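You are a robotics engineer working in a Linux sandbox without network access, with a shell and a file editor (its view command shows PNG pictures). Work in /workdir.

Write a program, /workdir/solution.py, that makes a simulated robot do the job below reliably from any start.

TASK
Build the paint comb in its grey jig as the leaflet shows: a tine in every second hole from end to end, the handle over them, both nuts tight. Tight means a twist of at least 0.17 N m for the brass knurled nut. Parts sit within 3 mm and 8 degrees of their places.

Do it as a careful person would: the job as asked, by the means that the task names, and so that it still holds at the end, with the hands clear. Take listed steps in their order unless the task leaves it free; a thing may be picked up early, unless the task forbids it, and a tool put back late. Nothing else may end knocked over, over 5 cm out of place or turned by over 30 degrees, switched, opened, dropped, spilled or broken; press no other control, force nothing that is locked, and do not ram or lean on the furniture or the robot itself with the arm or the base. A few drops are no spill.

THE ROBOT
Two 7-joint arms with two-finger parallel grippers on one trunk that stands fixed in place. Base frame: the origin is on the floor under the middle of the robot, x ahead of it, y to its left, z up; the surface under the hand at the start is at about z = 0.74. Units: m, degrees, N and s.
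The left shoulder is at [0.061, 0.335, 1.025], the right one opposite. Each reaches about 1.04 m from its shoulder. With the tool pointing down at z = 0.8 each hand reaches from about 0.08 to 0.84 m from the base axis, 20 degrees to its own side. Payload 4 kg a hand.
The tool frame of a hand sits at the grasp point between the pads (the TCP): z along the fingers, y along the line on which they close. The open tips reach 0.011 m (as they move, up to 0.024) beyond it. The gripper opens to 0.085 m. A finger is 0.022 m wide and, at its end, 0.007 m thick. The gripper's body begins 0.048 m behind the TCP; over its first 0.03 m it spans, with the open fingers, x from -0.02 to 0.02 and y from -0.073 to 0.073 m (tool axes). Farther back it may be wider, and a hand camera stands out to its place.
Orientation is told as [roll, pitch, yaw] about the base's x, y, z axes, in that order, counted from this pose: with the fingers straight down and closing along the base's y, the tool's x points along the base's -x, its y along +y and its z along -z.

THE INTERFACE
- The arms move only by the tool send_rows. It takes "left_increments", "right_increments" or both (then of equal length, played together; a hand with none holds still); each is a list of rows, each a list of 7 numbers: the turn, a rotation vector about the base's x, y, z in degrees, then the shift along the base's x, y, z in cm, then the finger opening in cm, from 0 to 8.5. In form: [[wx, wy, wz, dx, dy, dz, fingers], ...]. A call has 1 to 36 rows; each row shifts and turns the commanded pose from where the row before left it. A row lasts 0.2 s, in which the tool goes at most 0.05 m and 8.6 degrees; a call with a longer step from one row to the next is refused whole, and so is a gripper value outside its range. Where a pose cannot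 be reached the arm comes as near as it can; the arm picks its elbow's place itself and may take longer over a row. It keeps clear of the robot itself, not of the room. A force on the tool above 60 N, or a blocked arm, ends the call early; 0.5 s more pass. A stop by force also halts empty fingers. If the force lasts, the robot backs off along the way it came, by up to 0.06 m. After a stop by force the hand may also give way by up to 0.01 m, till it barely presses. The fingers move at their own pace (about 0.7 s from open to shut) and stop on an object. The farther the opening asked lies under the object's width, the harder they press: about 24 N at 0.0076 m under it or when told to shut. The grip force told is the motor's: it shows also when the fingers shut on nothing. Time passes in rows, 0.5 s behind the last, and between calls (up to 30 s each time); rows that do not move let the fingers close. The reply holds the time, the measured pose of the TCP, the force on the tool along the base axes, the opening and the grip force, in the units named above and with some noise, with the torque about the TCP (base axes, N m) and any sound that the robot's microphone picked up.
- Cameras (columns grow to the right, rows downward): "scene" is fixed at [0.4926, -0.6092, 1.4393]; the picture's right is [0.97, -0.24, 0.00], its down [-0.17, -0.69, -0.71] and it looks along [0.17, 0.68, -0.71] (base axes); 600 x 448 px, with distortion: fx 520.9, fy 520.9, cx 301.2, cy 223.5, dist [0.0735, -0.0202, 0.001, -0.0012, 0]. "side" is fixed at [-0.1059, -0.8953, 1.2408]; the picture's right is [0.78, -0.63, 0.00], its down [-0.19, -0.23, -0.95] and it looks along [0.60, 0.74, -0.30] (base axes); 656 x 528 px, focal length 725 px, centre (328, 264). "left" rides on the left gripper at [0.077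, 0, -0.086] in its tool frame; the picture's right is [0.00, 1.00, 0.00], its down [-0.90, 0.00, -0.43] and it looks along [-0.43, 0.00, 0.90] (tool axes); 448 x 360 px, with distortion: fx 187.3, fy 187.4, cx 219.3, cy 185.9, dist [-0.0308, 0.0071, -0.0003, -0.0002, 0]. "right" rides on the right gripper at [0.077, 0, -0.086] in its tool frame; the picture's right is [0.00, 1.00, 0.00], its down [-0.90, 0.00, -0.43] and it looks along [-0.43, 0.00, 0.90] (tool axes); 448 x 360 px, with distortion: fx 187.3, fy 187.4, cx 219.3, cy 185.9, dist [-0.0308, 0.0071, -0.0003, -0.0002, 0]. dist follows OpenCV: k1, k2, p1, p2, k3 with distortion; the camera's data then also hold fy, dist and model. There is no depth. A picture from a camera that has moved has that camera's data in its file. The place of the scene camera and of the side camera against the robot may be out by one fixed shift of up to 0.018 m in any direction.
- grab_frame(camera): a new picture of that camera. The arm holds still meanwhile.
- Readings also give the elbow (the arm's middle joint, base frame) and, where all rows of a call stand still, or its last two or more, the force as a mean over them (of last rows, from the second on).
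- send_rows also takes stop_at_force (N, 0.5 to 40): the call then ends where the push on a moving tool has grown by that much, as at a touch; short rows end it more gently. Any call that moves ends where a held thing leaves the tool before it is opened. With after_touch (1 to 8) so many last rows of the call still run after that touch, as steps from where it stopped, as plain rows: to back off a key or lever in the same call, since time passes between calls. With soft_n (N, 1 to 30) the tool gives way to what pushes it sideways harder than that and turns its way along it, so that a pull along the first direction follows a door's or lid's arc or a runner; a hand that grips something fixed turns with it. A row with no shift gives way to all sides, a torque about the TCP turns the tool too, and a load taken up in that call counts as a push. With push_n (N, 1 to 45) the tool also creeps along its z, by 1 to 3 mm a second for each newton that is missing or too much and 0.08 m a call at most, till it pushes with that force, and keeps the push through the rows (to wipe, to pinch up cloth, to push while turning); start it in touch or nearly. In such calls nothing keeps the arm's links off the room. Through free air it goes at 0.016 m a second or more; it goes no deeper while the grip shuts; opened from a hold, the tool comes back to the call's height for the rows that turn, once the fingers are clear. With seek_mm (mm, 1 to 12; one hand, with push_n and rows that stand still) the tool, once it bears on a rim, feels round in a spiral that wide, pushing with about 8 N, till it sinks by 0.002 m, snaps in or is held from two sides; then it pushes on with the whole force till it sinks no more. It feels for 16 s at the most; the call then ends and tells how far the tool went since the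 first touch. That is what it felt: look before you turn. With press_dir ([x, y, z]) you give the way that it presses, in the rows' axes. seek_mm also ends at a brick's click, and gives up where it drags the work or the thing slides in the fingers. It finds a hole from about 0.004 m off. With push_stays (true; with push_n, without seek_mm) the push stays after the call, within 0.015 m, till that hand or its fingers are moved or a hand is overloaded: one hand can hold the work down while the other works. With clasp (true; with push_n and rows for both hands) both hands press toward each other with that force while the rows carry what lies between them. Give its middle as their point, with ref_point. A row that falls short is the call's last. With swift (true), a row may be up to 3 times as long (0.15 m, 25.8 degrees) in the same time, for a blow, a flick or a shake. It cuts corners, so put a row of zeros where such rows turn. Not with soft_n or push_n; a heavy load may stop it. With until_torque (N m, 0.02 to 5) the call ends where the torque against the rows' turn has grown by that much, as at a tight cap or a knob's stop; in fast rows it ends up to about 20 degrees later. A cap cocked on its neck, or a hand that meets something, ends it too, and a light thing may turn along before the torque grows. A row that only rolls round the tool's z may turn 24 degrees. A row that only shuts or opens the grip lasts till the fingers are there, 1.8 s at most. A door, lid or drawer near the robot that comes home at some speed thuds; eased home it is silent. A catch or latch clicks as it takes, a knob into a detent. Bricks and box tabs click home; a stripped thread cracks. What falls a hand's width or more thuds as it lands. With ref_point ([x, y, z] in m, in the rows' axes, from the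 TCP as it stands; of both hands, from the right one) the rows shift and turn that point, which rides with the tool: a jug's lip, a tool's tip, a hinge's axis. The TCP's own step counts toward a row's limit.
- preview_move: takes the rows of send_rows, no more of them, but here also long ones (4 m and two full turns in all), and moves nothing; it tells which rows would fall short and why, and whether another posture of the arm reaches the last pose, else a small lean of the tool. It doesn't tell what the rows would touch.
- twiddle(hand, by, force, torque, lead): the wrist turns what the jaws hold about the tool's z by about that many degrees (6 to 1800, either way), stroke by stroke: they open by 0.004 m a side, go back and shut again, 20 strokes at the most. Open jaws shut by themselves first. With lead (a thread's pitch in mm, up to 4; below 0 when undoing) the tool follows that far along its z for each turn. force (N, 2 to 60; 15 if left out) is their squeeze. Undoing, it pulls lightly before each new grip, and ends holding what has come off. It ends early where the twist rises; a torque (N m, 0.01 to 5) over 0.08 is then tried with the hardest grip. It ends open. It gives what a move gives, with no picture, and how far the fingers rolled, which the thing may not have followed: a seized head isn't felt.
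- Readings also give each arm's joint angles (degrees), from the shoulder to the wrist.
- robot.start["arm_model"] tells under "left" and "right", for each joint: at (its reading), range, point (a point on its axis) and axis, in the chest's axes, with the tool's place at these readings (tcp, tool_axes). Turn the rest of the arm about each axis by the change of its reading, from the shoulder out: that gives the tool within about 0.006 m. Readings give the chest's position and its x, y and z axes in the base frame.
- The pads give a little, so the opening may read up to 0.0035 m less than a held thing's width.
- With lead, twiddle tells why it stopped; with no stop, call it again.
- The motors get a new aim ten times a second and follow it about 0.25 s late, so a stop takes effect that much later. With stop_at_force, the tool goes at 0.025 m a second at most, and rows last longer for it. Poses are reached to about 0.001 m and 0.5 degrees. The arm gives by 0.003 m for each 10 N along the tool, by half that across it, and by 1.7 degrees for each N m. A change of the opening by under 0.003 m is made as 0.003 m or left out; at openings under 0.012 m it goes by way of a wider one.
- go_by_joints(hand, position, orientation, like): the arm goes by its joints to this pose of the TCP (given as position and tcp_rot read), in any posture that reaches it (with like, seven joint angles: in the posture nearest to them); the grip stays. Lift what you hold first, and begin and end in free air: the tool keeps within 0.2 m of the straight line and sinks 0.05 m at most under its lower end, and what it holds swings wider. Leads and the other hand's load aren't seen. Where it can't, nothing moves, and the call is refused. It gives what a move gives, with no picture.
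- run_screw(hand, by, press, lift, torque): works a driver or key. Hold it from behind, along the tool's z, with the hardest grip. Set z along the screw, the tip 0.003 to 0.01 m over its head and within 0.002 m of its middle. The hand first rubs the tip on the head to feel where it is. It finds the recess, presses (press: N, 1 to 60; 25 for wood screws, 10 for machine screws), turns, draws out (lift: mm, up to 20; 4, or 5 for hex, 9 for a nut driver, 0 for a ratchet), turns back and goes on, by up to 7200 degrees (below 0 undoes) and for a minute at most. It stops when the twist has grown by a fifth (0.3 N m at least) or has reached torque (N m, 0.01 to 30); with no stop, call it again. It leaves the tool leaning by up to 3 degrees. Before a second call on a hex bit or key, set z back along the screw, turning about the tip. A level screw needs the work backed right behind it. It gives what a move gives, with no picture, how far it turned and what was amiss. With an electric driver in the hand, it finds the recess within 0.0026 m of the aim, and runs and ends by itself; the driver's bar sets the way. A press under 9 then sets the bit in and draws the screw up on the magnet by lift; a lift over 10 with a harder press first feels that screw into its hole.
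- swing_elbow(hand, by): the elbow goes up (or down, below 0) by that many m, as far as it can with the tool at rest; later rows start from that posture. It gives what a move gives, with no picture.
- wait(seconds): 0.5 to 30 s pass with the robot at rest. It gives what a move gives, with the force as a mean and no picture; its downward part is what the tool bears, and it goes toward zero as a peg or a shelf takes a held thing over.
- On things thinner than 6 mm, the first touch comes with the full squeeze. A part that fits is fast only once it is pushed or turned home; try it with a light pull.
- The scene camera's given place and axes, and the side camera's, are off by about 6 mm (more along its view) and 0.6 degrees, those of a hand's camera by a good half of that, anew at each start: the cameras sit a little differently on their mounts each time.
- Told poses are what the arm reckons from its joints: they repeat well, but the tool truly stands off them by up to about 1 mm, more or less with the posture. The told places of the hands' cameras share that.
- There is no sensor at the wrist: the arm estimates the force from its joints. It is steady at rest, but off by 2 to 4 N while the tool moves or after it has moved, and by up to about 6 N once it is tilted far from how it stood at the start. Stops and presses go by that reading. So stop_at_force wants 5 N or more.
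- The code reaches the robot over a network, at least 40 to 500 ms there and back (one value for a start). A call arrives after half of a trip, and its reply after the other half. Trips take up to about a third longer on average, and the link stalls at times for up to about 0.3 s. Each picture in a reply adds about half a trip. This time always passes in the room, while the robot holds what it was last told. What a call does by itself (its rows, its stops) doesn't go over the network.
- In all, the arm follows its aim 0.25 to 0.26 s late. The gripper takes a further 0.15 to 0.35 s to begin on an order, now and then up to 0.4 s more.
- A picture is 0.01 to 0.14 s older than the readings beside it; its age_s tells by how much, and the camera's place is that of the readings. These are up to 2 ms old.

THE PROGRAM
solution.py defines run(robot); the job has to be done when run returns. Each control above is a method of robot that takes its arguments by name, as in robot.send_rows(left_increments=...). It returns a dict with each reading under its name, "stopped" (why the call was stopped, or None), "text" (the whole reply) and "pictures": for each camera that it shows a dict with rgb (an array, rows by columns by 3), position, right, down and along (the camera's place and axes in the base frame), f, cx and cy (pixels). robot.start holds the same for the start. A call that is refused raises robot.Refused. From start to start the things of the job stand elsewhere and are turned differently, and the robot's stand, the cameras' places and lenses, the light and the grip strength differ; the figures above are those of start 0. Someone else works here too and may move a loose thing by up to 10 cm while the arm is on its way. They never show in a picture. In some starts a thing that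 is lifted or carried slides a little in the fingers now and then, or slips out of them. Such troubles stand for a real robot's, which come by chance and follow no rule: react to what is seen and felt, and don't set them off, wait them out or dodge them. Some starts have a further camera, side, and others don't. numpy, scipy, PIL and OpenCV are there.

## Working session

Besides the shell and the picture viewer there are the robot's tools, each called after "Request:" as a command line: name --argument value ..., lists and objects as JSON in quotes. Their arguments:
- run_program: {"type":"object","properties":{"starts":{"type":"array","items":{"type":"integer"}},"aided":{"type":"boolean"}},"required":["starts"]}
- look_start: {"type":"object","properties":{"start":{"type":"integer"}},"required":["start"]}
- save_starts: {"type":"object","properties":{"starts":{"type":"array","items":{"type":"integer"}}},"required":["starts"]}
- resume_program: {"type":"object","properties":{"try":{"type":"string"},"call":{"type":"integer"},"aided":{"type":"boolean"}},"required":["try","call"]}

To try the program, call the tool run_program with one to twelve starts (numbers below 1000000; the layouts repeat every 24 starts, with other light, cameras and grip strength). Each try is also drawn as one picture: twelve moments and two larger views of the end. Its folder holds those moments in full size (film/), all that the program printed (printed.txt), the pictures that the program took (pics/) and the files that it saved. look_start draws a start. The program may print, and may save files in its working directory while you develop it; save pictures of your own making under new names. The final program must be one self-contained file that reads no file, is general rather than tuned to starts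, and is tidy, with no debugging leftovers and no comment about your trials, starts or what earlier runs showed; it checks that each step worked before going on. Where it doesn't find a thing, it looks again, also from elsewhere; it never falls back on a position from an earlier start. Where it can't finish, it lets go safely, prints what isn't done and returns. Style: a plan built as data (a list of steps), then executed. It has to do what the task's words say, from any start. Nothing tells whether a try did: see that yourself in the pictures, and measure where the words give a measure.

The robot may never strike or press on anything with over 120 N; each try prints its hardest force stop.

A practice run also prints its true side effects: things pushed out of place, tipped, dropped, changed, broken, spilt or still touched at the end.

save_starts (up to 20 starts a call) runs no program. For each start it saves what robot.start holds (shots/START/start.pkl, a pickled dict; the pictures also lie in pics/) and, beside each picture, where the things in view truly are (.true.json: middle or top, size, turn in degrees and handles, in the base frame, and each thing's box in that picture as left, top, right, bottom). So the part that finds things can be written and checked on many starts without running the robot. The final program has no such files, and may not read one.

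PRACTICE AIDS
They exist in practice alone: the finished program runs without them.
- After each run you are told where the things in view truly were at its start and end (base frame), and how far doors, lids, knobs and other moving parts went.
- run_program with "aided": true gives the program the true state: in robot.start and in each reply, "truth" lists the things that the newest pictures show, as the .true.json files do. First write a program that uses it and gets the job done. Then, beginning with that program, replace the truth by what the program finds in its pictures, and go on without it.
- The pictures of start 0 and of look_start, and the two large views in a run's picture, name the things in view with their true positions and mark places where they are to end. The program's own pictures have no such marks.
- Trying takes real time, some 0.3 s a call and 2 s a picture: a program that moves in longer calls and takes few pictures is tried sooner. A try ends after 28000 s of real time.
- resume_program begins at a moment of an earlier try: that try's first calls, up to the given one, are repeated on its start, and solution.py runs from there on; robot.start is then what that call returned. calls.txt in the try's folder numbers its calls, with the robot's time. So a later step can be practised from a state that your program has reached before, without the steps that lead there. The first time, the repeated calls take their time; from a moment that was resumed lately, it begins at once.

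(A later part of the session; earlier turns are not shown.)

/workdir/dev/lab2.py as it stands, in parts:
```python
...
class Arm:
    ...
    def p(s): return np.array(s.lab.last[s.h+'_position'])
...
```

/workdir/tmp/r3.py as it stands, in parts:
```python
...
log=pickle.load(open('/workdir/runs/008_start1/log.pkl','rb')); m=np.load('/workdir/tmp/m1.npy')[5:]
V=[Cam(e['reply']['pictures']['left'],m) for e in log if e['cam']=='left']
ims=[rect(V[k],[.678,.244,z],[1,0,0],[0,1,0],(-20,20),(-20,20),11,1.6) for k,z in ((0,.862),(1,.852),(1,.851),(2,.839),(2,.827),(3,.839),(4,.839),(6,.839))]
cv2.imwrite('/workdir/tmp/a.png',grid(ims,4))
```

Request:
run_program --starts '[4,21,16]' --aided true

```text
start 4: the program ran to its end; ended at 49 s after 30 calls; force stops 0; side effects: none; picture: runs/012_start4/film.png
truly, at the start (base frame, m): grey comb jig middle [0.728, 0.1, 0.77], turned -90.0 degrees; drilled comb bar middle [0.736, 0.282, 0.754], turned 180.0 degrees; green-headed tine middle [0.622, -0.172, 0.78], turned -94.0 degrees; green-headed tine middle [0.672, -0.176, 0.78], turned -94.0 degrees; green-headed tine middle [0.722, -0.18, 0.78], turned -94.0 degrees; green-headed tine middle [0.772, -0.183, 0.78], turned -94.0 degrees; green-headed tine middle [0.822, -0.187, 0.78], turned -94.0 degrees; teal comb handle middle [0.682, 0.517, 0.771], turned -39.0 degrees; brass knurled nut middle [0.666, -0.266, 0.754], turned -94.0 degrees; brass knurled nut middle [0.765, -0.273, 0.754], turned -94.0 degrees; comb tine board middle [0.719, -0.224, 0.769], turned -94.0 degrees
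truly, at the end (base frame, m): grey comb jig middle [0.745, 0.046, 0.77], turned -89.0 degrees; drilled comb bar middle [0.736, 0.282, 0.754], turned 180.0 degrees; green-headed tine middle [0.622, -0.172, 0.78], turned -94.0 degrees; green-headed tine middle [0.672, -0.176, 0.78], turned -94.0 degrees; green-headed tine middle [0.722, -0.18, 0.78], turned -94.0 degrees; green-headed tine middle [0.772, -0.183, 0.78], turned -94.0 degrees; green-headed tine middle [0.822, -0.187, 0.78], turned -94.0 degrees; teal comb handle middle [0.682, 0.517, 0.771], turned -39.0 degrees; brass knurled nut middle [0.666, -0.266, 0.754], turned -94.0 degrees; brass knurled nut middle [0.765, -0.273, 0.754], turned -94.0 degrees; comb tine board middle [0.719, -0.224, 0.769], turned -94.0 degrees
2  0.  -1.1] [0.  0.1 0.2] F [-1.1, -0.1, 0.5] T [-0.08, -0.13, -0.12] w 0.0503 0.1 j [50.0, -9.0, 75.1, 60.3] 
 l 14.3 [0.736, 0.2831, 0.8695] [0.0, -0.2, -179.9] e [ 0.   1.1 -0.5] [0.1 0.2 0. ] F [-1.0, 1.3, 0.6] T [-0.25, -0.12, 0.01] w 0.0503 0.1 j [38.4, -15.4, 82.0, 1.9] 
 l 18.8 [0.7282, 0.1015, 0.8585] [0.1, -0.2, 90.0] e [ 0.2  1.5 -1.5] [0.  0.2 0.1] F [1.6, 1.2, -1.2] T [-0.18, 0.38, -0.09] w 0.0853 0.0 j [22.3, -4.5, 89.0, 72.2] 
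 l 22.4 [0.6785, 0.1011, 0.9692] [-0.1, 0.1, -179.6] e [ 0.5  1.1 -0.8] [ 0.4 -0.1 -0.1] F [2.1, 2.1, -0.8] T [-0.3, 0.32, -0.08] w 0.0853 0.1 j [33.0, -13.3, 92.9, -16.0] 
 l 25.9 [0.7282, 0.1008, 0.8594] [-0.1, -0.1, -89.9] e [ 0.2  0.8 -0.6] [ 0.1  0.1 -0.1] F [1.3, 3.0, 0.0] T [-0.42, 0.2, -0.11] w 0.0853 0.1 j [23.5, -26.7, 90.0, -102.9] 
 l 30.4 [0.6756, -0.0346, 0.8992] [0.0, 11.0, 137.9] e [ 0.6  1.4 -0.8] [-0.1  0.   0. ] F [0.1, 1.5, 0.5] T [-0.22, 0.11, -0.14] w 0.0405 0.0 j [44.9, -10.9, 69.2, 16.9] 
 l 32.1 [0.6228, -0.1713, 0.8642] [-0.1, 11.0, 138.2] e [ 0.8  0.7 -0.8] [ 0.2  0.  -0.1] F [0.3, 1.4, 1.8] T [-0.19, 0.19, -0.12] w 0.0405 0.0 j [31.2, -9.8, 73.2, 3.2] 
 l 34.1 [0.6715, -0.1751, 0.8993] [-0.1, 26.0, 142.1] e [-0.5  0.9 -0.7] [ 0.1  0.  -0.1] F [0.1, 1.0, -1.0] T [-0.24, 0.11, -0.17] w 0.0405 0.1 j [47.6, -14.2, 50.6, 4.7] 
 l 35.3 [0.7223, -0.1793, 0.8639] [-0.1, 25.8, 142.1] e [ 0.3  0.7 -1.1] [ 0.1  0.2 -0.1] F [-0.2, 3.0, 0.8] T [-0.41, 0.16, -0.2] w 0.0405 0.0 j [30.3, -14.7, 57.1, 5.0] 
 l 37.4 [0.7723, -0.1824, 0.8987] [0.1, 43.1, 145.7] e [ 0.3  0.6 -1.3] [ 0.2 -0.1  0.1] F [-0.1, 1.3, -0.5] T [-0.27, 0.11, -0.1] w 0.0405 0.0 j [48.2, -16.5, 28.5, 7.3] 
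 l 38.8 [0.8226, -0.1858, 0.8643] [0.1, 43.0, 145.7] e [ 0.6  1.2 -0.7] [0.2 0.  0.1] F [1.5, 0.3, 1.2] T [-0.09, 0.32, -0.14] w 0.0405 0.0 j [29.1, -16.5, 36.3, 6.5] 
 l 41.6 [0.7662, -0.2128, 0.8887] [-0.3, 32.6, 138.1] e [ 22.2  13.2 -11.3] [ 3.1 -4.6 -0.3] F [0.6, -0.4, -0.6] T [-0.08, 0.1, -0.14] w 0.0405 0.1 j [2.1, -16.7, 66.3, 5.9] 
 l 44.1 [0.6663, -0.2661, 0.8401] [0.1, 28.0, 135.1] e [ 0.3 -0.1  0.1] [0.1 0.  0.1] F [2.1, 1.9, 1.6] T [-0.19, 0.37, -0.22] w 0.0405 0.0 j [30.5, -16.3, 52.5, 5.9] 
 l 46.8 [0.7161, -0.2707, 0.8989] [0.6, 44.9, 139.2] e [ 0.1 -0.7 -1.1] [0.2 0.1 0.6] F [1.7, 0.7, 0.4] T [-0.24, 0.35, -0.16] w 0.0405 0.2 j [46.6, -18.0, 27.1, 8.2] 
 l 48.1 [0.7648, -0.2734, 0.8402] [0.6, 44.9, 139.2] e [-0.2 -0.4  0.2] [0.2 0.1 0.6] F [1.7, 1.5, 2.7] T [-0.13, 0.42, -0.33] w 0.0405 0.0 j [30.7, -18.2, 31.1, 8.7]

start 21: the program ran to its end; ended at 41 s after 30 calls; force stops 0; side effects: none; picture: runs/012_start21/film.png
truly, at the start (base frame, m): grey comb jig middle [0.628, 0.15, 0.77], turned -90.0 degrees; drilled comb bar middle [0.647, 0.327, 0.77], turned -7.0 degrees; green-headed tine middle [0.529, -0.087, 0.78], turned -91.0 degrees; green-headed tine middle [0.579, -0.088, 0.78], turned -91.0 degrees; green-headed tine middle [0.629, -0.089, 0.78], turned -91.0 degrees; green-headed tine middle [0.679, -0.09, 0.78], turned -91.0 degrees; green-headed tine middle [0.729, -0.092, 0.78], turned -91.0 degrees; teal comb handle middle [0.643, 0.574, 0.768], turned -112.0 degrees; brass knurled nut middle [0.582, -0.051, 0.754], turned -94.0 degrees; brass knurled nut middle [0.687, -0.151, 0.754], turned 126.0 degrees; comb bar board middle [0.614, 0.45, 0.744], turned -87.0 degrees; comb tine board middle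 [0.628, -0.134, 0.769], turned -91.0 degrees
truly, at the end (base frame, m): grey comb jig middle [0.628, 0.15, 0.77], turned -90.0 degrees; drilled comb bar middle [0.647, 0.327, 0.77], turned -7.0 degrees; green-headed tine middle [0.529, -0.087, 0.78], turned -91.0 degrees; green-headed tine middle [0.579, -0.088, 0.78], turned -91.0 degrees; green-headed tine middle [0.629, -0.089, 0.78], turned -91.0 degrees; green-headed tine middle [0.679, -0.09, 0.78], turned -91.0 degrees; green-headed tine middle [0.729, -0.092, 0.78], turned -91.0 degrees; teal comb handle middle [0.643, 0.574, 0.768], turned -112.0 degrees; brass knurled nut middle [0.582, -0.051, 0.754], turned -94.0 degrees; brass knurled nut middle [0.687, -0.151, 0.754], turned 126.0 degrees; comb tine board middle [0.628, -0.134, 0.769], turned -91.0 degrees; comb leaflet middle [0.893, 0.15, 0.873], turned -90.0 degrees
, 0.0, 68.4] e [ 1.   0.4 -1.1] [ 0.4 -0.   0.2] F [1.0, -0.7, 0.9] T [0.04, 0.02, -0.03] w 0.0503 0.1 j [55.5, 0.5, 71.6, 134.2] 
 l 12.1 [0.6475, 0.3277, 0.8698] [0.1, 0.1, 173.4] e [ 0.5  0.7 -0.2] [ 0.4 -0.1  0.1] F [0.6, -0.2, 0.6] T [0.14, 0.05, 0.01] w 0.0503 0.0 j [70.3, -19.2, 66.1, 19.4] 
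 l 15.2 [0.6281, 0.1495, 0.89] [-0.2, -0.1, 90.0] e [ 0.1 -0.5  0. ] [ 0.   0.1 -0.2] F [0.4, 0.5, 0.6] T [0.03, 0.15, 0.05] w 0.0851 0.1 j [65.9, -3.2, 68.0, 74.5] 
 l 18.5 [0.5788, 0.15, 0.9705] [0.2, 0.0, -179.9] e [0.8 0.  0.5] [ 0.1 -0.   0.2] F [0.2, 1.0, 0.2] T [-0.04, 0.02, 0.0] w 0.0851 0.0 j [70.7, -16.4, 75.7, -7.2] 
 l 21.7 [0.6283, 0.1488, 0.8896] [-0.1, 0.1, -90.0] e [ 0.3 -1.2 -0.4] [ 0.  -0.1 -0.1] F [0.3, 0.9, 0.1] T [-0.09, 0.09, -0.05] w 0.0851 0.0 j [66.4, -35.6, 75.6, -85.4] 
 l 26.0 [0.5788, 0.0309, 0.8998] [-0.2, -0.2, 138.0] e [-0.2 -0.1 -0.2] [ 0.   0.2 -0.2] F [1.2, 2.0, 0.2] T [-0.12, 0.13, -0.05] w 0.0396 0.0 j [64.0, -11.4, 71.0, 19.4] 
 l 27.3 [0.5287, -0.0862, 0.864] [-0.3, -0.3, 138.2] e [-0.3  0.8 -1. ] [ 0.2  0.3 -0.3] F [0.5, 0.6, 0.3] T [0.07, -0.02, -0.06] w 0.0396 0.0 j [58.3, -13.4, 71.0, 7.8] 
 l 28.7 [0.5791, -0.0865, 0.8987] [-0.1, 1.8, 143.4] e [ 0.1  1.5 -1.3] [-0.1  0.2 -0.1] F [1.4, 0.4, 0.4] T [-0.04, 0.06, 0.09] w 0.0396 0.1 j [45.4, -14.3, 78.7, 4.4] 
 l 29.9 [0.6286, -0.0881, 0.8645] [-0.1, 1.9, 143.3] e [-0.4  0.9 -0.5] [-0.2  0.1 -0.1] F [-0.5, 0.7, 2.2] T [-0.16, -0.14, 0.05] w 0.0396 0.1 j [30.0, -15.1, 83.9, 4.9] 
 l 31.3 [0.6777, -0.0891, 0.8988] [-0.1, 17.8, 147.5] e [-1.3  0.9 -1.2] [ 0.   0.2 -0.1] F [0.6, 0.5, 0.6] T [-0.11, 0.09, 0.21] w 0.0396 0.1 j [48.4, -18.8, 60.4, 6.8] 
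 l 32.5 [0.7281, -0.0914, 0.8642] [0.2, 17.9, 147.7] e [-0.9  0.6 -0.8] [0.2 0.1 0.2] F [0.3, 1.3, 1.8] T [-0.07, 0.07, 0.02] w 0.0396 0.0 j [32.3, -19.6, 65.8, 6.4] 
 l 35.6 [0.6528, -0.0688, 0.8983] [-0.1, 0.5, 143.6] e [-2.2  2.2 -1.7] [ 0.1 -0.5 -0.1] F [1.2, 0.4, 0.7] T [0.14, 0.04, -0.03] w 0.0396 0.1 j [2.3, -24.7, 103.2, 3.1] 
 l 37.3 [0.5834, -0.0529, 0.8418] [0.3, -0.3, 143.5] e [ 1.4 -1.9  1.8] [0.  0.3 0.3] F [0.6, 0.5, 0.9] T [-0.02, 0.14, 0.12] w 0.0396 0.2 j [52.8, -22.5, 73.4, 11.9] 
 l 38.9 [0.6365, -0.1031, 0.901] [0.0, 16.3, 142.1] e [ 1.5 -1.1  1. ] [0.1 0.7 0. ] F [0.7, 0.6, 0.8] T [-0.16, 0.05, -0.21] w 0.0396 0.1 j [54.4, -23.8, 60.1, 13.3] 
 l 40.4 [0.6886, -0.1515, 0.8406] [0.0, 16.3, 142.1] e [ 1.6 -0.5  0.6] [0.1 0.7 0. ] F [-0.5, 0.6, 1.4] T [-0.02, -0.1, -0.05] w 0.0396 0.0 j [28.7, -24.7, 68.1, 7.4]

start 16: the program ran to its end; ended at 41 s after 30 calls; force stops 0; side effects: none; picture: runs/012_start16/film.png
truly, at the start (base frame, m): grey comb jig middle [0.628, 0.15, 0.77], turned -90.0 degrees; drilled comb bar middle [0.568, 0.411, 0.772], turned -164.0 degrees; green-headed tine middle [0.531, -0.15, 0.78], turned -88.0 degrees; green-headed tine middle [0.581, -0.148, 0.78], turned -88.0 degrees; green-headed tine middle [0.631, -0.147, 0.78], turned -88.0 degrees; green-headed tine middle [0.681, -0.145, 0.78], turned -88.0 degrees; green-headed tine middle [0.731, -0.144, 0.78], turned -88.0 degrees; teal comb handle middle [0.595, 0.489, 0.771], turned 3.0 degrees; brass knurled nut middle [0.573, -0.189, 0.754], turned 85.0 degrees; brass knurled nut middle [0.676, -0.212, 0.754], turned 8.0 degrees; comb tine board middle [0.632, -0.192, 0.769], turned -88.0 degrees; comb bar board middle [0.598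, 0.449, 0.744], turned -87.0 degrees; comb leaflet middle [0.877, 0.163, 0.873], turned -92.0 degrees
truly, at the end (base frame, m): grey comb jig middle [0.628, 0.15, 0.77], turned -90.0 degrees; drilled comb bar middle [0.568, 0.411, 0.772], turned -164.0 degrees; green-headed tine middle [0.531, -0.15, 0.78], turned -88.0 degrees; green-headed tine middle [0.581, -0.148, 0.78], turned -88.0 degrees; green-headed tine middle [0.631, -0.147, 0.78], turned -88.0 degrees; green-headed tine middle [0.681, -0.145, 0.78], turned -88.0 degrees; green-headed tine middle [0.731, -0.144, 0.78], turned -88.0 degrees; teal comb handle middle [0.595, 0.489, 0.771], turned 3.0 degrees; brass knurled nut middle [0.573, -0.189, 0.754], turned 85.0 degrees; brass knurled nut middle [0.676, -0.212, 0.754], turned 8.0 degrees; comb tine board middle [0.632, -0.192, 0.769], turned -88.0 degrees; comb leaflet middle [0.877, 0.163, 0.873], turned -92.0 degrees
, -0.1, -177.1] e [-0.3 -1.2  0. ] [-0.1  0.1  0.3] F [1.9, -2.1, -0.6] T [0.2, 0.25, -0.07] w 0.0504 0.1 j [77.1, -4.5, 60.7, 17.1] 
 l 11.8 [0.5663, 0.41, 0.8705] [-0.3, 0.2, -163.9] e [-1.7 -1.   0.5] [ 0.1 -0.2 -0.3] F [0.6, -1.1, -1.8] T [0.2, 0.05, -0.09] w 0.0504 0.1 j [88.1, -6.3, 55.1, -1.9] 
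 l 15.8 [0.6276, 0.1478, 0.8903] [-0.1, 0.1, 89.8] e [-0.4 -2.2  0.3] [-0.2 -0.1 -0.1] F [2.1, -1.2, -2.1] T [0.15, 0.25, -0.05] w 0.0852 0.1 j [65.2, 14.1, 69.0, 63.5] 
 l 19.1 [0.5778, 0.1505, 0.9688] [0.2, 0.1, -179.6] e [-0.2  0.5 -1.2] [ 0.4 -0.1  0.2] F [0.6, -1.4, -2.2] T [0.23, 0.01, -0.12] w 0.0852 0.0 j [70.7, -1.8, 73.6, -18.1] 
 l 22.5 [0.6273, 0.1503, 0.8886] [0.1, 0.0, -89.6] e [-0.7  0.3 -1.4] [ 0.4 -0.   0.1] F [1.7, -1.4, -2.5] T [0.25, 0.11, 0.0] w 0.0852 0.1 j [66.7, -18.0, 69.6, -96.2] 
 l 27.0 [0.5781, 0.0008, 0.8989] [-0.2, -0.1, 134.2] e [-0.9  0.8 -1.1] [ 0.2  0.1 -0.2] F [-0.2, 1.7, -0.6] T [-0.27, -0.13, -0.03] w 0.0405 0.1 j [59.0, 7.0, 72.6, 9.4] 
 l 28.6 [0.5305, -0.1495, 0.8643] [-0.2, -0.1, 134.4] e [-0.5  0.5 -0.7] [ 0.4  0.1 -0.2] F [0.7, -0.3, -2.1] T [0.04, 0.02, -0.18] w 0.0405 0.0 j [41.2, 6.6, 78.9, -2.6] 
 l 30.1 [0.5795, -0.1468, 0.8981] [0.4, 8.9, 140.1] e [-1.5  1.2 -1.9] [0.1 0.1 0.4] F [2.7, -0.1, -2.3] T [-0.07, 0.3, -0.11] w 0.0405 0.1 j [44.4, 6.0, 70.8, -5.2] 
 l 31.2 [0.6298, -0.146, 0.8635] [0.3, 8.9, 140.1] e [-1.2  1.  -1.5] [0.1 0.1 0.3] F [1.3, -1.6, 0.1] T [0.23, 0.11, 0.08] w 0.0405 0.0 j [30.5, 5.7, 75.3, -1.4] 
 l 32.8 [0.6794, -0.1437, 0.8983] [0.2, 22.9, 144.6] e [-0.6  1.3 -1.7] [0.1 0.1 0.2] F [0.6, -0.6, -0.9] T [0.01, 0.0, -0.01] w 0.0405 0.0 j [45.7, 6.4, 54.3, -4.9] 
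 l 33.9 [0.7298, -0.1428, 0.8633] [0.3, 22.8, 144.5] e [-1.2  1.2 -1.7] [0.  0.2 0.3] F [0.1, -0.6, -1.8] T [0.05, -0.13, 0.02] w 0.0405 0.0 j [29.7, 5.6, 60.1, -1.0] 
 l 36.0 [0.6836, -0.1548, 0.8838] [0.2, 13.6, 139.1] e [ 32.6  11.2 -16.2] [ 4.6 -7.6  0.2] F [0.9, 0.5, -0.6] T [-0.1, 0.02, -0.04] w 0.0405 0.0 j [2.2, 2.4, 87.7, 3.4] 
 l 37.8 [0.572, -0.1889, 0.8397] [-0.1, 5.9, 134.5] e [-1.   0.1 -0.3] [ 0.   0.1 -0.1] F [0.8, -1.1, 0.0] T [0.13, 0.13, -0.02] w 0.0405 0.0 j [31.5, 3.1, 76.0, -0.8] 
 l 39.4 [0.6235, -0.1995, 0.8995] [0.0, 21.8, 138.5] e [-0.5  0.5 -0.5] [0.  0.2 0. ] F [0.0, -1.5, -1.1] T [0.13, 0.01, 0.01] w 0.0405 0.2 j [45.8, 3.4, 55.7, -3.4] 
 l 40.5 [0.6758, -0.212, 0.8399] [0.0, 21.7, 138.5] e [-0.2  0.  -0.1] [0.  0.3 0. ] F [-0.3, -1.9, -1.9] T [0.18, -0.21, 0.04] w 0.0405 0.0 j [28.2, 2.8, 60.3, -0.5]
```

```bash
cd /workdir; ls -la --time-style=full-iso runs/01[2-4]*/log.pkl; cat runs/012*/printed.txt | cut -c1-250
```

```text
-rw-r--r-- 1 agent agent 9504619 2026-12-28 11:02:28.248642520 +0000 runs/012_start16/log.pkl
-rw-r--r-- 1 agent agent 9504126 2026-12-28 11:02:28.464642528 +0000 runs/012_start21/log.pkl
-rw-r--r-- 1 agent agent 9502548 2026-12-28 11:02:43.044643061 +0000 runs/012_start4/log.pkl
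 l 1.5 [0.5604, 0.3295, 1.0299] [-0.1, 0.0, 20.1] e [ 0.4 -0.5 -0.1] [ 0.1 -0.  -0.1] F [-0.8, -3.1, -2.4] T [0.43, -0.15, 0.08] w 0.0852 0.0 j [72.9, 18.4, 81.2, 145.5] 
 r 1.5 [0.5403, -0.1501, 1.0299] [-0.1, 0.0, 0.0] e [ 0.3 -0.1 -0.1] [ 0.  -0.  -0.1] F [-1.1, 1.1, 0.7] T [-0.16, -0.13, -0.12] w 0.0852 0.1 j [69.5, 35.3, 88.3, 133.6] 
5 2
 r 5.5 [0.4211, -0.3991, 1.0501] [0.1, 0.0, 0.0] e [1.1 0.9 0.1] [ 0.  -0.   0.1] F [-0.6, 1.2, -0.4] T [-0.19, -0.2, -0.13] w 0.0852 0.0 j [94.6, 26.6, 81.5, 162.0] 
 l 10.3 [0.5947, 0.4878, 0.87] [0.3, -0.1, -177.1] e [-0.3 -1.2  0. ] [-0.1  0.1  0.3] F [1.9, -2.1, -0.6] T [0.2, 0.25, -0.07] w 0.0504 0.1 j [77.1, -4.5, 60.7, 17.1] 
 l 11.8 [0.5663, 0.41, 0.8705] [-0.3, 0.2, -163.9] e [-1.7 -1.   0.5] [ 0.1 -0.2 -0.3] F [0.6, -1.1, -1.8] T [0.2, 0.05, -0.09] w 0.0504 0.1 j [88.1, -6.3, 55.1, -1.9] 
 l 15.8 [0.6276, 0.1478, 0.8903] [-0.1, 0.1, 89.8] e [-0.4 -2.2  0.3] [-0.2 -0.1 -0.1] F [2.1, -1.2, -2.1] T [0.15, 0.25, -0.05] w 0.0852 0.1 j [65.2, 14.1, 69.0, 63.5] 
 l 19.1 [0.5778, 0.1505, 0.9688] [0.2, 0.1, -179.6] e [-0.2  0.5 -1.2] [ 0.4 -0.1  0.2] F [0.6, -1.4, -2.2] T [0.23, 0.01, -0.12] w 0.0852 0.0 j [70.7, -1.8, 73.6, -18.1] 
 l 22.5 [0.6273, 0.1503, 0.8886] [0.1, 0.0, -89.6] e [-0.7  0.3 -1.4] [ 0.4 -0.   0.1] F [1.7, -1.4, -2.5] T [0.25, 0.11, 0.0] w 0.0852 0.1 j [66.7, -18.0, 69.6, -96.2] 
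 l 27.0 [0.5781, 0.0008, 0.8989] [-0.2, -0.1, 134.2] e [-0.9  0.8 -1.1] [ 0.2  0.1 -0.2] F [-0.2, 1.7, -0.6] T [-0.27, -0.13, -0.03] w 0.0405 0.1 j [59.0, 7.0, 72.6, 9.4] 
 l 28.6 [0.5305, -0.1495, 0.8643] [-0.2, -0.1, 134.4] e [-0.5  0.5 -0.7] [ 0.4  0.1 -0.2] F [0.7, -0.3, -2.1] T [0.04, 0.02, -0.18] w 0.0405 0.0 j [41.2, 6.6, 78.9, -2.6] 
 l 30.1 [0.5795, -0.1468, 0.8981] [0.4, 8.9, 140.1] e [-1.5  1.2 -1.9] [0.1 0.1 0.4] F [2.7, -0.1, -2.3] T [-0.07, 0.3, -0.11] w 0.0405 0.1 j [44.4, 6.0, 70.8, -5.2] 
 l 31.2 [0.6298, -0.146, 0.8635] [0.3, 8.9, 140.1] e [-1.2  1.  -1.5] [0.1 0.1 0.3] F [1.3, -1.6, 0.1] T [0.23, 0.11, 0.08] w 0.0405 0.0 j [30.5, 5.7, 75.3, -1.4] 
 l 32.8 [0.6794, -0.1437, 0.8983] [0.2, 22.9, 144.6] e [-0.6  1.3 -1.7] [0.1 0.1 0.2] F [0.6, -0.6, -0.9] T [0.01, 0.0, -0.01] w 0.0405 0.0 j [45.7, 6.4, 54.3, -4.9] 
 l 33.9 [0.7298, -0.1428, 0.8633] [0.3, 22.8, 144.5] e [-1.2  1.2 -1.7] [0.  0.2 0.3] F [0.1, -0.6, -1.8] T [0.05, -0.13, 0.02] w 0.0405 0.0 j [29.7, 5.6, 60.1, -1.0] 
 l 36.0 [0.6836, -0.1548, 0.8838] [0.2, 13.6, 139.1] e [ 32.6  11.2 -16.2] [ 4.6 -7.6  0.2] F [0.9, 0.5, -0.6] T [-0.1, 0.02, -0.04] w 0.0405 0.0 j [2.2, 2.4, 87.7, 3.4] 
 l 37.8 [0.572, -0.1889, 0.8397] [-0.1, 5.9, 134.5] e [-1.   0.1 -0.3] [ 0.   0.1 -0.1] F [0.8, -1.1, 0.0] T [0.13, 0.13, -0.02] w 0.0405 0.0 j [31.5, 3.1, 76.0, -0.8] 
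 l 39.4 [0.6235, -0.1995, 0.8995] [0.0, 21.8, 138.5] e [-0.5  0.5 -0.5] [0.  0.2 0. ] F [0.0, -1.5, -1.1] T [0.13, 0.01, 0.01] w 0.0405 0.2 j [45.8, 3.4, 55.7, -3.4] 
 l 40.5 [0.6758, -0.212, 0.8399] [0.0, 21.7, 138.5] e [-0.2  0.  -0.1] [0.  0.3 0. ] F [-0.3, -1.9, -1.9] T [0.18, -0.21, 0.04] w 0.0405 0.0 j [28.2, 2.8, 60.3, -0.5] 
 l 2.2 [0.5601, 0.3298, 1.0299] [-0.1, -0.2, 20.0] e [ 0.1 -0.2 -0.1] [ 0.   0.2 -0.1] F [0.7, 0.1, 1.6] T [0.05, 0.09, 0.13] w 0.0851 0.1 j [73.8, 6.8, 79.0, 154.7] 
 r 2.2 [0.5395, -0.1509, 1.0312] [0.0, -0.1, 0.0] e [-0.5 -0.9  1.2] [0.  0.1 0. ] F [3.0, -0.7, -0.2] T [-0.01, 0.4, 0.05] w 0.0851 0.0 j [69.8, 33.9, 87.6, 134.6] 
5 2
 r 6.3 [0.4205, -0.3998, 1.0503] [0.0, 0.0, 0.0] e [0.5 0.2 0.3] [ 0. -0.  0.] F [1.8, 0.7, -0.4] T [-0.13, 0.23, 0.08] w 0.0851 0.0 j [94.7, 25.8, 81.0, 163.0] 
 l 8.4 [0.644, 0.5744, 0.8689] [0.2, 0.0, 68.4] e [ 1.   0.4 -1.1] [ 0.4 -0.   0.2] F [1.0, -0.7, 0.9] T [0.04, 0.02, -0.03] w 0.0503 0.1 j [55.5, 0.5, 71.6, 134.2] 
 l 12.1 [0.6475, 0.3277, 0.8698] [0.1, 0.1, 173.4] e [ 0.5  0.7 -0.2] [ 0.4 -0.1  0.1] F [0.6, -0.2, 0.6] T [0.14, 0.05, 0.01] w 0.0503 0.0 j [70.3, -19.2, 66.1, 19.4] 
 l 15.2 [0.6281, 0.1495, 0.89] [-0.2, -0.1, 90.0] e [ 0.1 -0.5  0. ] [ 0.   0.1 -0.2] F [0.4, 0.5, 0.6] T [0.03, 0.15, 0.05] w 0.0851 0.1 j [65.9, -3.2, 68.0, 74.5] 
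 l 18.5 [0.5788, 0.15, 0.9705] [0.2, 0.0, -179.9] e [0.8 0.  0.5] [ 0.1 -0.   0.2] F [0.2, 1.0, 0.2] T [-0.04, 0.02, 0.0] w 0.0851 0.0 j [70.7, -16.4, 75.7, -7.2] 
 l 21.7 [0.6283, 0.1488, 0.8896] [-0.1, 0.1, -90.0] e [ 0.3 -1.2 -0.4] [ 0.  -0.1 -0.1] F [0.3, 0.9, 0.1] T [-0.09, 0.09, -0.05] w 0.0851 0.0 j [66.4, -35.6, 75.6, -85.4] 
 l 26.0 [0.5788, 0.0309, 0.8998] [-0.2, -0.2, 138.0] e [-0.2 -0.1 -0.2] [ 0.   0.2 -0.2] F [1.2, 2.0, 0.2] T [-0.12, 0.13, -0.05] w 0.0396 0.0 j [64.0, -11.4, 71.0, 19.4] 
 l 27.3 [0.5287, -0.0862, 0.864] [-0.3, -0.3, 138.2] e [-0.3  0.8 -1. ] [ 0.2  0.3 -0.3] F [0.5, 0.6, 0.3] T [0.07, -0.02, -0.06] w 0.0396 0.0 j [58.3, -13.4, 71.0, 7.8] 
 l 28.7 [0.5791, -0.0865, 0.8987] [-0.1, 1.8, 143.4] e [ 0.1  1.5 -1.3] [-0.1  0.2 -0.1] F [1.4, 0.4, 0.4] T [-0.04, 0.06, 0.09] w 0.0396 0.1 j [45.4, -14.3, 78.7, 4.4] 
 l 29.9 [0.6286, -0.0881, 0.8645] [-0.1, 1.9, 143.3] e [-0.4  0.9 -0.5] [-0.2  0.1 -0.1] F [-0.5, 0.7, 2.2] T [-0.16, -0.14, 0.05] w 0.0396 0.1 j [30.0, -15.1, 83.9, 4.9] 
 l 31.3 [0.6777, -0.0891, 0.8988] [-0.1, 17.8, 147.5] e [-1.3  0.9 -1.2] [ 0.   0.2 -0.1] F [0.6, 0.5, 0.6] T [-0.11, 0.09, 0.21] w 0.0396 0.1 j [48.4, -18.8, 60.4, 6.8] 
 l 32.5 [0.7281, -0.0914, 0.8642] [0.2, 17.9, 147.7] e [-0.9  0.6 -0.8] [0.2 0.1 0.2] F [0.3, 1.3, 1.8] T [-0.07, 0.07, 0.02] w 0.0396 0.0 j [32.3, -19.6, 65.8, 6.4] 
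 l 35.6 [0.6528, -0.0688, 0.8983] [-0.1, 0.5, 143.6] e [-2.2  2.2 -1.7] [ 0.1 -0.5 -0.1] F [1.2, 0.4, 0.7] T [0.14, 0.04, -0.03] w 0.0396 0.1 j [2.3, -24.7, 103.2, 3.1] 
 l 37.3 [0.5834, -0.0529, 0.8418] [0.3, -0.3, 143.5] e [ 1.4 -1.9  1.8] [0.  0.3 0.3] F [0.6, 0.5, 0.9] T [-0.02, 0.14, 0.12] w 0.0396 0.2 j [52.8, -22.5, 73.4, 11.9] 
 l 38.9 [0.6365, -0.1031, 0.901] [0.0, 16.3, 142.1] e [ 1.5 -1.1  1. ] [0.1 0.7 0. ] F [0.7, 0.6, 0.8] T [-0.16, 0.05, -0.21] w 0.0396 0.1 j [54.4, -23.8, 60.1, 13.3] 
 l 40.4 [0.6886, -0.1515, 0.8406] [0.0, 16.3, 142.1] e [ 1.6 -0.5  0.6] [0.1 0.7 0. ] F [-0.5, 0.6, 1.4] T [-0.02, -0.1, -0.05] w 0.0396 0.0 j [28.7, -24.7, 68.1, 7.4] 
 l 2.7 [0.5601, 0.3292, 1.0305] [0.0, 0.0, 20.0] e [ 0.1 -0.8  0.5] [ 0. -0.  0.] F [0.8, 1.0, 0.6] T [-0.21, 0.28, -0.1] w 0.0853 0.0 j [73.3, 9.1, 79.7, 152.8] 
 r 2.7 [0.54, -0.1502, 1.0293] [0.0, 0.0, 0.0] e [ 0.  -0.2 -0.7] [ 0. -0.  0.] F [0.7, 1.1, 1.4] T [-0.05, 0.14, 0.02] w 0.0853 0.0 j [69.7, 35.7, 88.3, 133.3] 
5 2
 r 7.2 [0.4212, -0.3998, 1.0505] [0.0, 0.0, 0.0] e [1.2 0.2 0.5] [ 0. -0.  0.] F [0.5, -0.2, -1.3] T [0.17, 0.16, 0.0] w 0.0853 0.2 j [94.5, 27.3, 81.9, 161.3] 
 l 11.0 [0.6822, 0.517, 0.8689] [0.2, -0.1, 141.0] e [ 0.2  0.  -1.1] [0.  0.1 0.2] F [-1.1, -0.1, 0.5] T [-0.08, -0.13, -0.12] w 0.0503 0.1 j [50.0, -9.0, 75.1, 60.3] 
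 l 14.3 [0.736, 0.2831, 0.8695] [0.0, -0.2, -179.9] e [ 0.   1.1 -0.5] [0.1 0.2 0. ] F [-1.0, 1.3, 0.6] T [-0.25, -0.12, 0.01] w 0.0503 0.1 j [38.4, -15.4, 82.0, 1.9] 
 l 18.8 [0.7282, 0.1015, 0.8585] [0.1, -0.2, 90.0] e [ 0.2  1.5 -1.5] [0.  0.2 0.1] F [1.6, 1.2, -1.2] T [-0.18, 0.38, -0.09] w 0.0853 0.0 j [22.3, -4.5, 89.0, 72.2] 
 l 22.4 [0.6785, 0.1011, 0.9692] [-0.1, 0.1, -179.6] e [ 0.5  1.1 -0.8] [ 0.4 -0.1 -0.1] F [2.1, 2.1, -0.8] T [-0.3, 0.32, -0.08] w 0.0853 0.1 j [33.0, -13.3, 92.9, -16.0] 
 l 25.9 [0.7282, 0.1008, 0.8594] [-0.1, -0.1, -89.9] e [ 0.2  0.8 -0.6] [ 0.1  0.1 -0.1] F [1.3, 3.0, 0.0] T [-0.42, 0.2, -0.11] w 0.0853 0.1 j [23.5, -26.7, 90.0, -102.9] 
 l 30.4 [0.6756, -0.0346, 0.8992] [0.0, 11.0, 137.9] e [ 0.6  1.4 -0.8] [-0.1  0.   0. ] F [0.1, 1.5, 0.5] T [-0.22, 0.11, -0.14] w 0.0405 0.0 j [44.9, -10.9, 69.2, 16.9] 
 l 32.1 [0.6228, -0.1713, 0.8642] [-0.1, 11.0, 138.2] e [ 0.8  0.7 -0.8] [ 0.2  0.  -0.1] F [0.3, 1.4, 1.8] T [-0.19, 0.19, -0.12] w 0.0405 0.0 j [31.2, -9.8, 73.2, 3.2] 
 l 34.1 [0.6715, -0.1751, 0.8993] [-0.1, 26.0, 142.1] e [-0.5  0.9 -0.7] [ 0.1  0.  -0.1] F [0.1, 1.0, -1.0] T [-0.24, 0.11, -0.17] w 0.0405 0.1 j [47.6, -14.2, 50.6, 4.7] 
 l 35.3 [0.7223, -0.1793, 0.8639] [-0.1, 25.8, 142.1] e [ 0.3  0.7 -1.1] [ 0.1  0.2 -0.1] F [-0.2, 3.0, 0.8] T [-0.41, 0.16, -0.2] w 0.0405 0.0 j [30.3, -14.7, 57.1, 5.0] 
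 l 37.4 [0.7723, -0.1824, 0.8987] [0.1, 43.1, 145.7] e [ 0.3  0.6 -1.3] [ 0.2 -0.1  0.1] F [-0.1, 1.3, -0.5] T [-0.27, 0.11, -0.1] w 0.0405 0.0 j [48.2, -16.5, 28.5, 7.3] 
 l 38.8 [0.8226, -0.1858, 0.8643] [0.1, 43.0, 145.7] e [ 0.6  1.2 -0.7] [0.2 0.  0.1] F [1.5, 0.3, 1.2] T [-0.09, 0.32, -0.14] w 0.0405 0.0 j [29.1, -16.5, 36.3, 6.5] 
 l 41.6 [0.7662, -0.2128, 0.8887] [-0.3, 32.6, 138.1] e [ 22.2  13.2 -11.3] [ 3.1 -4.6 -0.3] F [0.6, -0.4, -0.6] T [-0.08, 0.1, -0.14] w 0.0405 0.1 j [2.1, -16.7, 66.3, 5.9] 
 l 44.1 [0.6663, -0.2661, 0.8401] [0.1, 28.0, 135.1] e [ 0.3 -0.1  0.1] [0.1 0.  0.1] F [2.1, 1.9, 1.6] T [-0.19, 0.37, -0.22] w 0.0405 0.0 j [30.5, -16.3, 52.5, 5.9] 
 l 46.8 [0.7161, -0.2707, 0.8989] [0.6, 44.9, 139.2] e [ 0.1 -0.7 -1.1] [0.2 0.1 0.6] F [1.7, 0.7, 0.4] T [-0.24, 0.35, -0.16] w 0.0405 0.2 j [46.6, -18.0, 27.1, 8.2] 
 l 48.1 [0.7648, -0.2734, 0.8402] [0.6, 44.9, 139.2] e [-0.2 -0.4  0.2] [0.2 0.1 0.6] F [1.7, 1.5, 2.7] T [-0.13, 0.42, -0.33] w 0.0405 0.0 j [30.7, -18.2, 31.1, 8.7] 
```

```bash
cd /workdir; cat > tmp/sheet.py <<'E'
import sys,pickle,cv2,numpy as np,re
# sheet.py run regex cols scale [out] [from] [to]
log=pickle.load(open(f'/workdir/runs/{sys.argv[1]}/log.pkl','rb')); ims=[]; sc=float(sys.argv[4]); c=int(sys.argv[3])
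for i,e in enumerate(log):
    if e['cam'] in('left','right') and re.search(sys.argv[2],e['tag']):
        im=cv2.resize(e['reply']['pictures'][e['cam']]['rgb'][:,:,::-1].copy(),None,fx=sc,fy=sc,interpolation=cv2.INTER_CUBIC)
        cv2.putText(im,f"{i} {e['tag']}",(5,18),0,0.6,(0,0,255),1); ims.append(im)
if len(sys.argv)>6: ims=ims[int(sys.argv[6]):int(sys.argv[7])]
while len(ims)%c: ims.append(ims[0]*0)
cv2.imwrite(sys.argv[5] if len(sys.argv)>5 else '/workdir/tmp/a.png',np.vstack([np.hstack(ims[i:i+c]) for i in range(0,len(ims),c)]))
E
python tmp/sheet.py 012_start4 . 4 1; python tmp/sheet.py 012_start21 . 4 1 tmp/b.png
```

```text
(no output)
```

View /workdir/tmp/a.png

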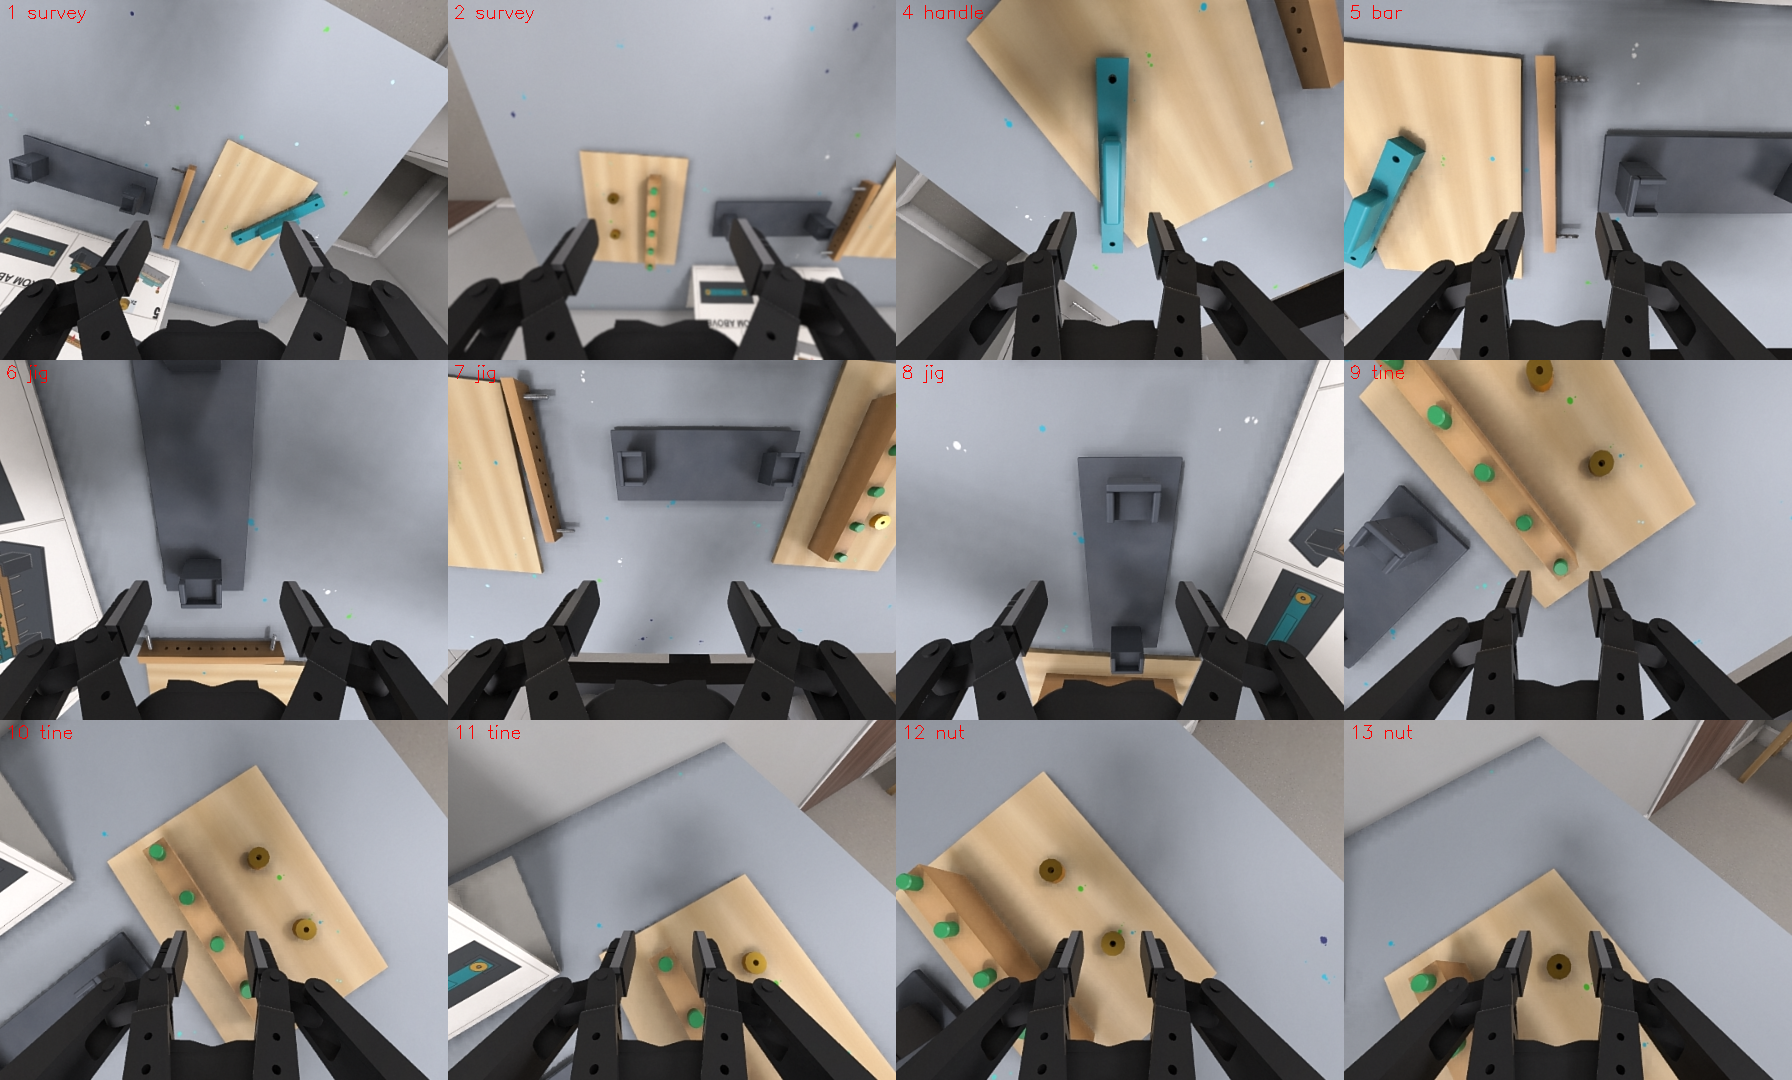

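View /workdir/tmp/b.png

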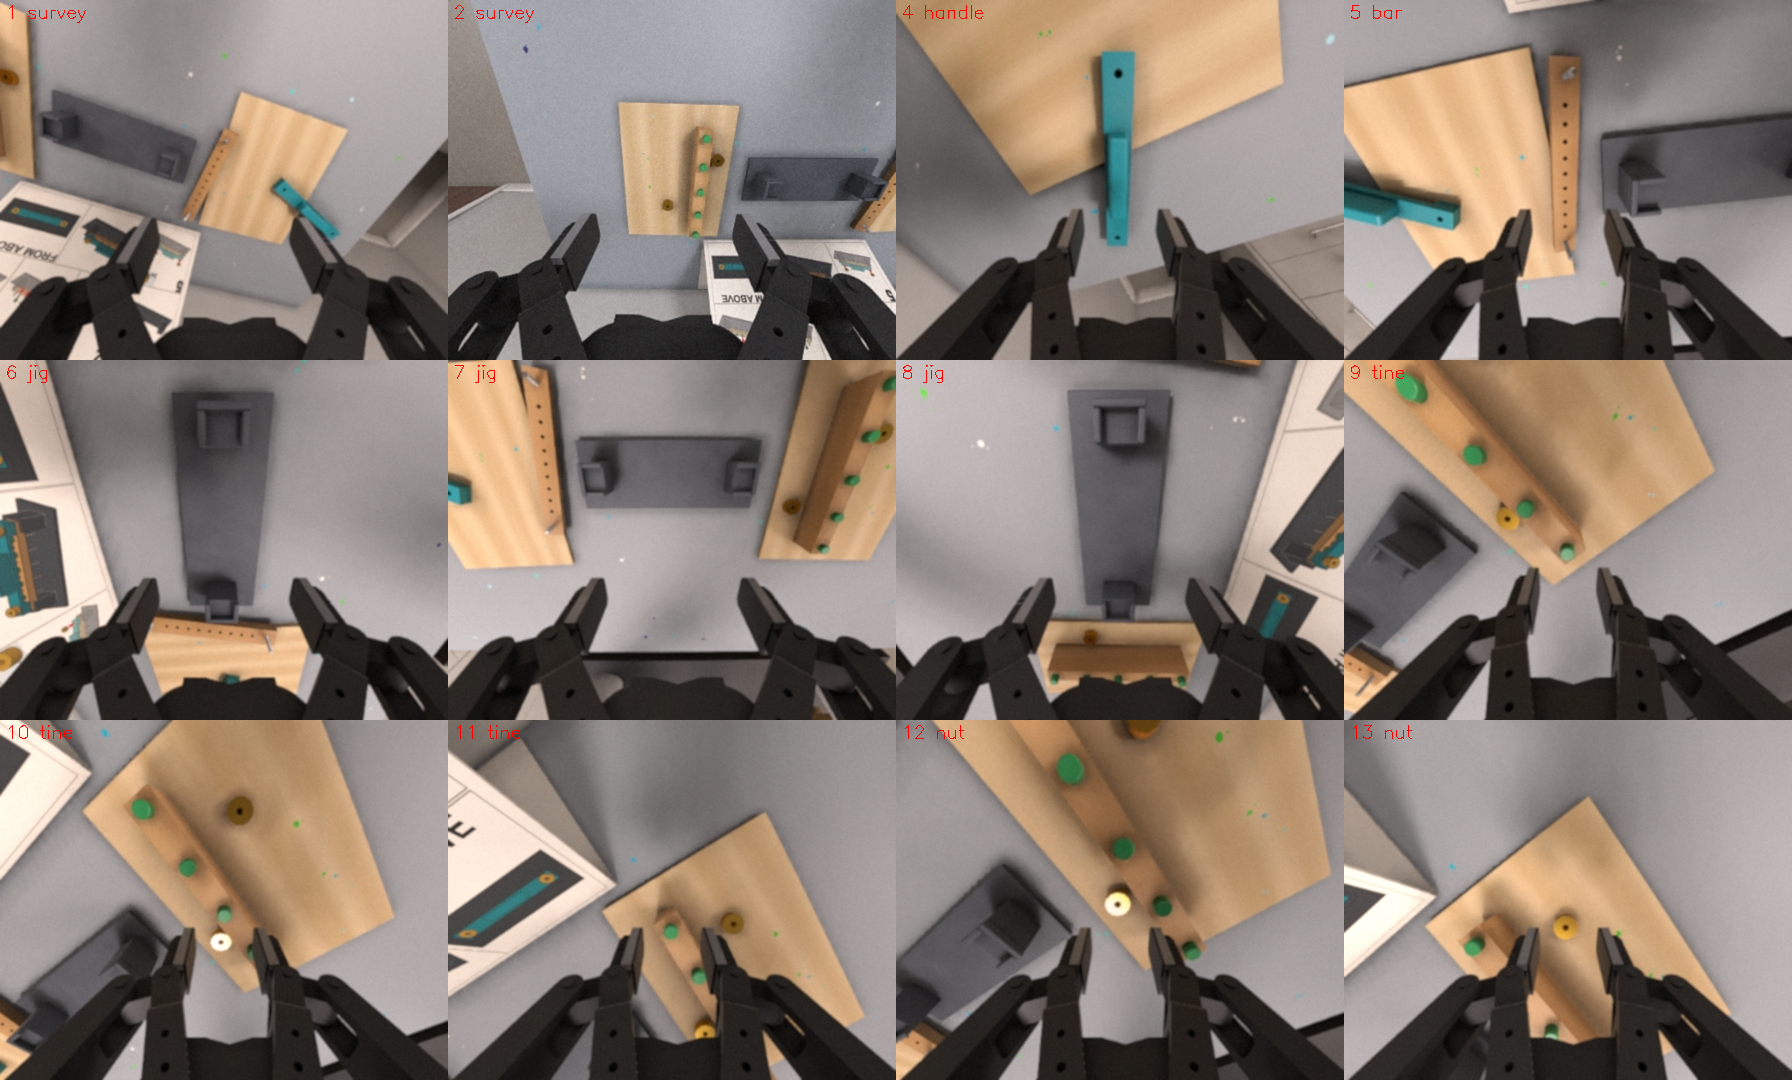

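```bash
cd /workdir; python - <<'E'
import pickle
for r in ('007_start1','008_start1','009_start1'):
    print(r,[e['tag'] for e in pickle.load(open(f'runs/{r}/log.pkl','rb'))])
e=pickle.load(open('runs/012_start4/log.pkl','rb'))[1]; p=e['reply']['pictures']['left']; print({k:v for k,v in p.items() if k!='rgb'})
E
python tmp/sheet.py 007_start1 'held|over|in$' 3 1.3 tmp/a.png 0 9
```

```text
007_start1 ['barheld', 'barover', 'barin', 'bardone', 'tineover', 'tinein0', 'tinein1', 'tinein2', 'tinein3', 'tinedone', 'handleheld', 'handleover', 'handlein', 'handledone', 'nutheld', 'nutover', 'nuton', 'nutturned']
008_start1 ['nutheld', 'nutover', 'nuton', 'open', 'back', 'open', 'back', 'open', 'back']
009_start1 ['seek', 'turned', 'pulled']
{'position': array([0.488 , 0.3022, 1.1167]), 'right': array([-3.430e-01,  9.394e-01, -8.000e-04]), 'down': array([0.8483, 0.3101, 0.4292]), 'along': array([ 0.4033,  0.1466, -0.9033]), 'f': 187.3, 'cx': 219.3, 'cy': 185.9, 'fy': 187.4, 'dist': array([-0.0308,  0.0071, -0.0003, -0.0002,  0.    ]), 'model': 'radial', 'age_s': 0.022}
```

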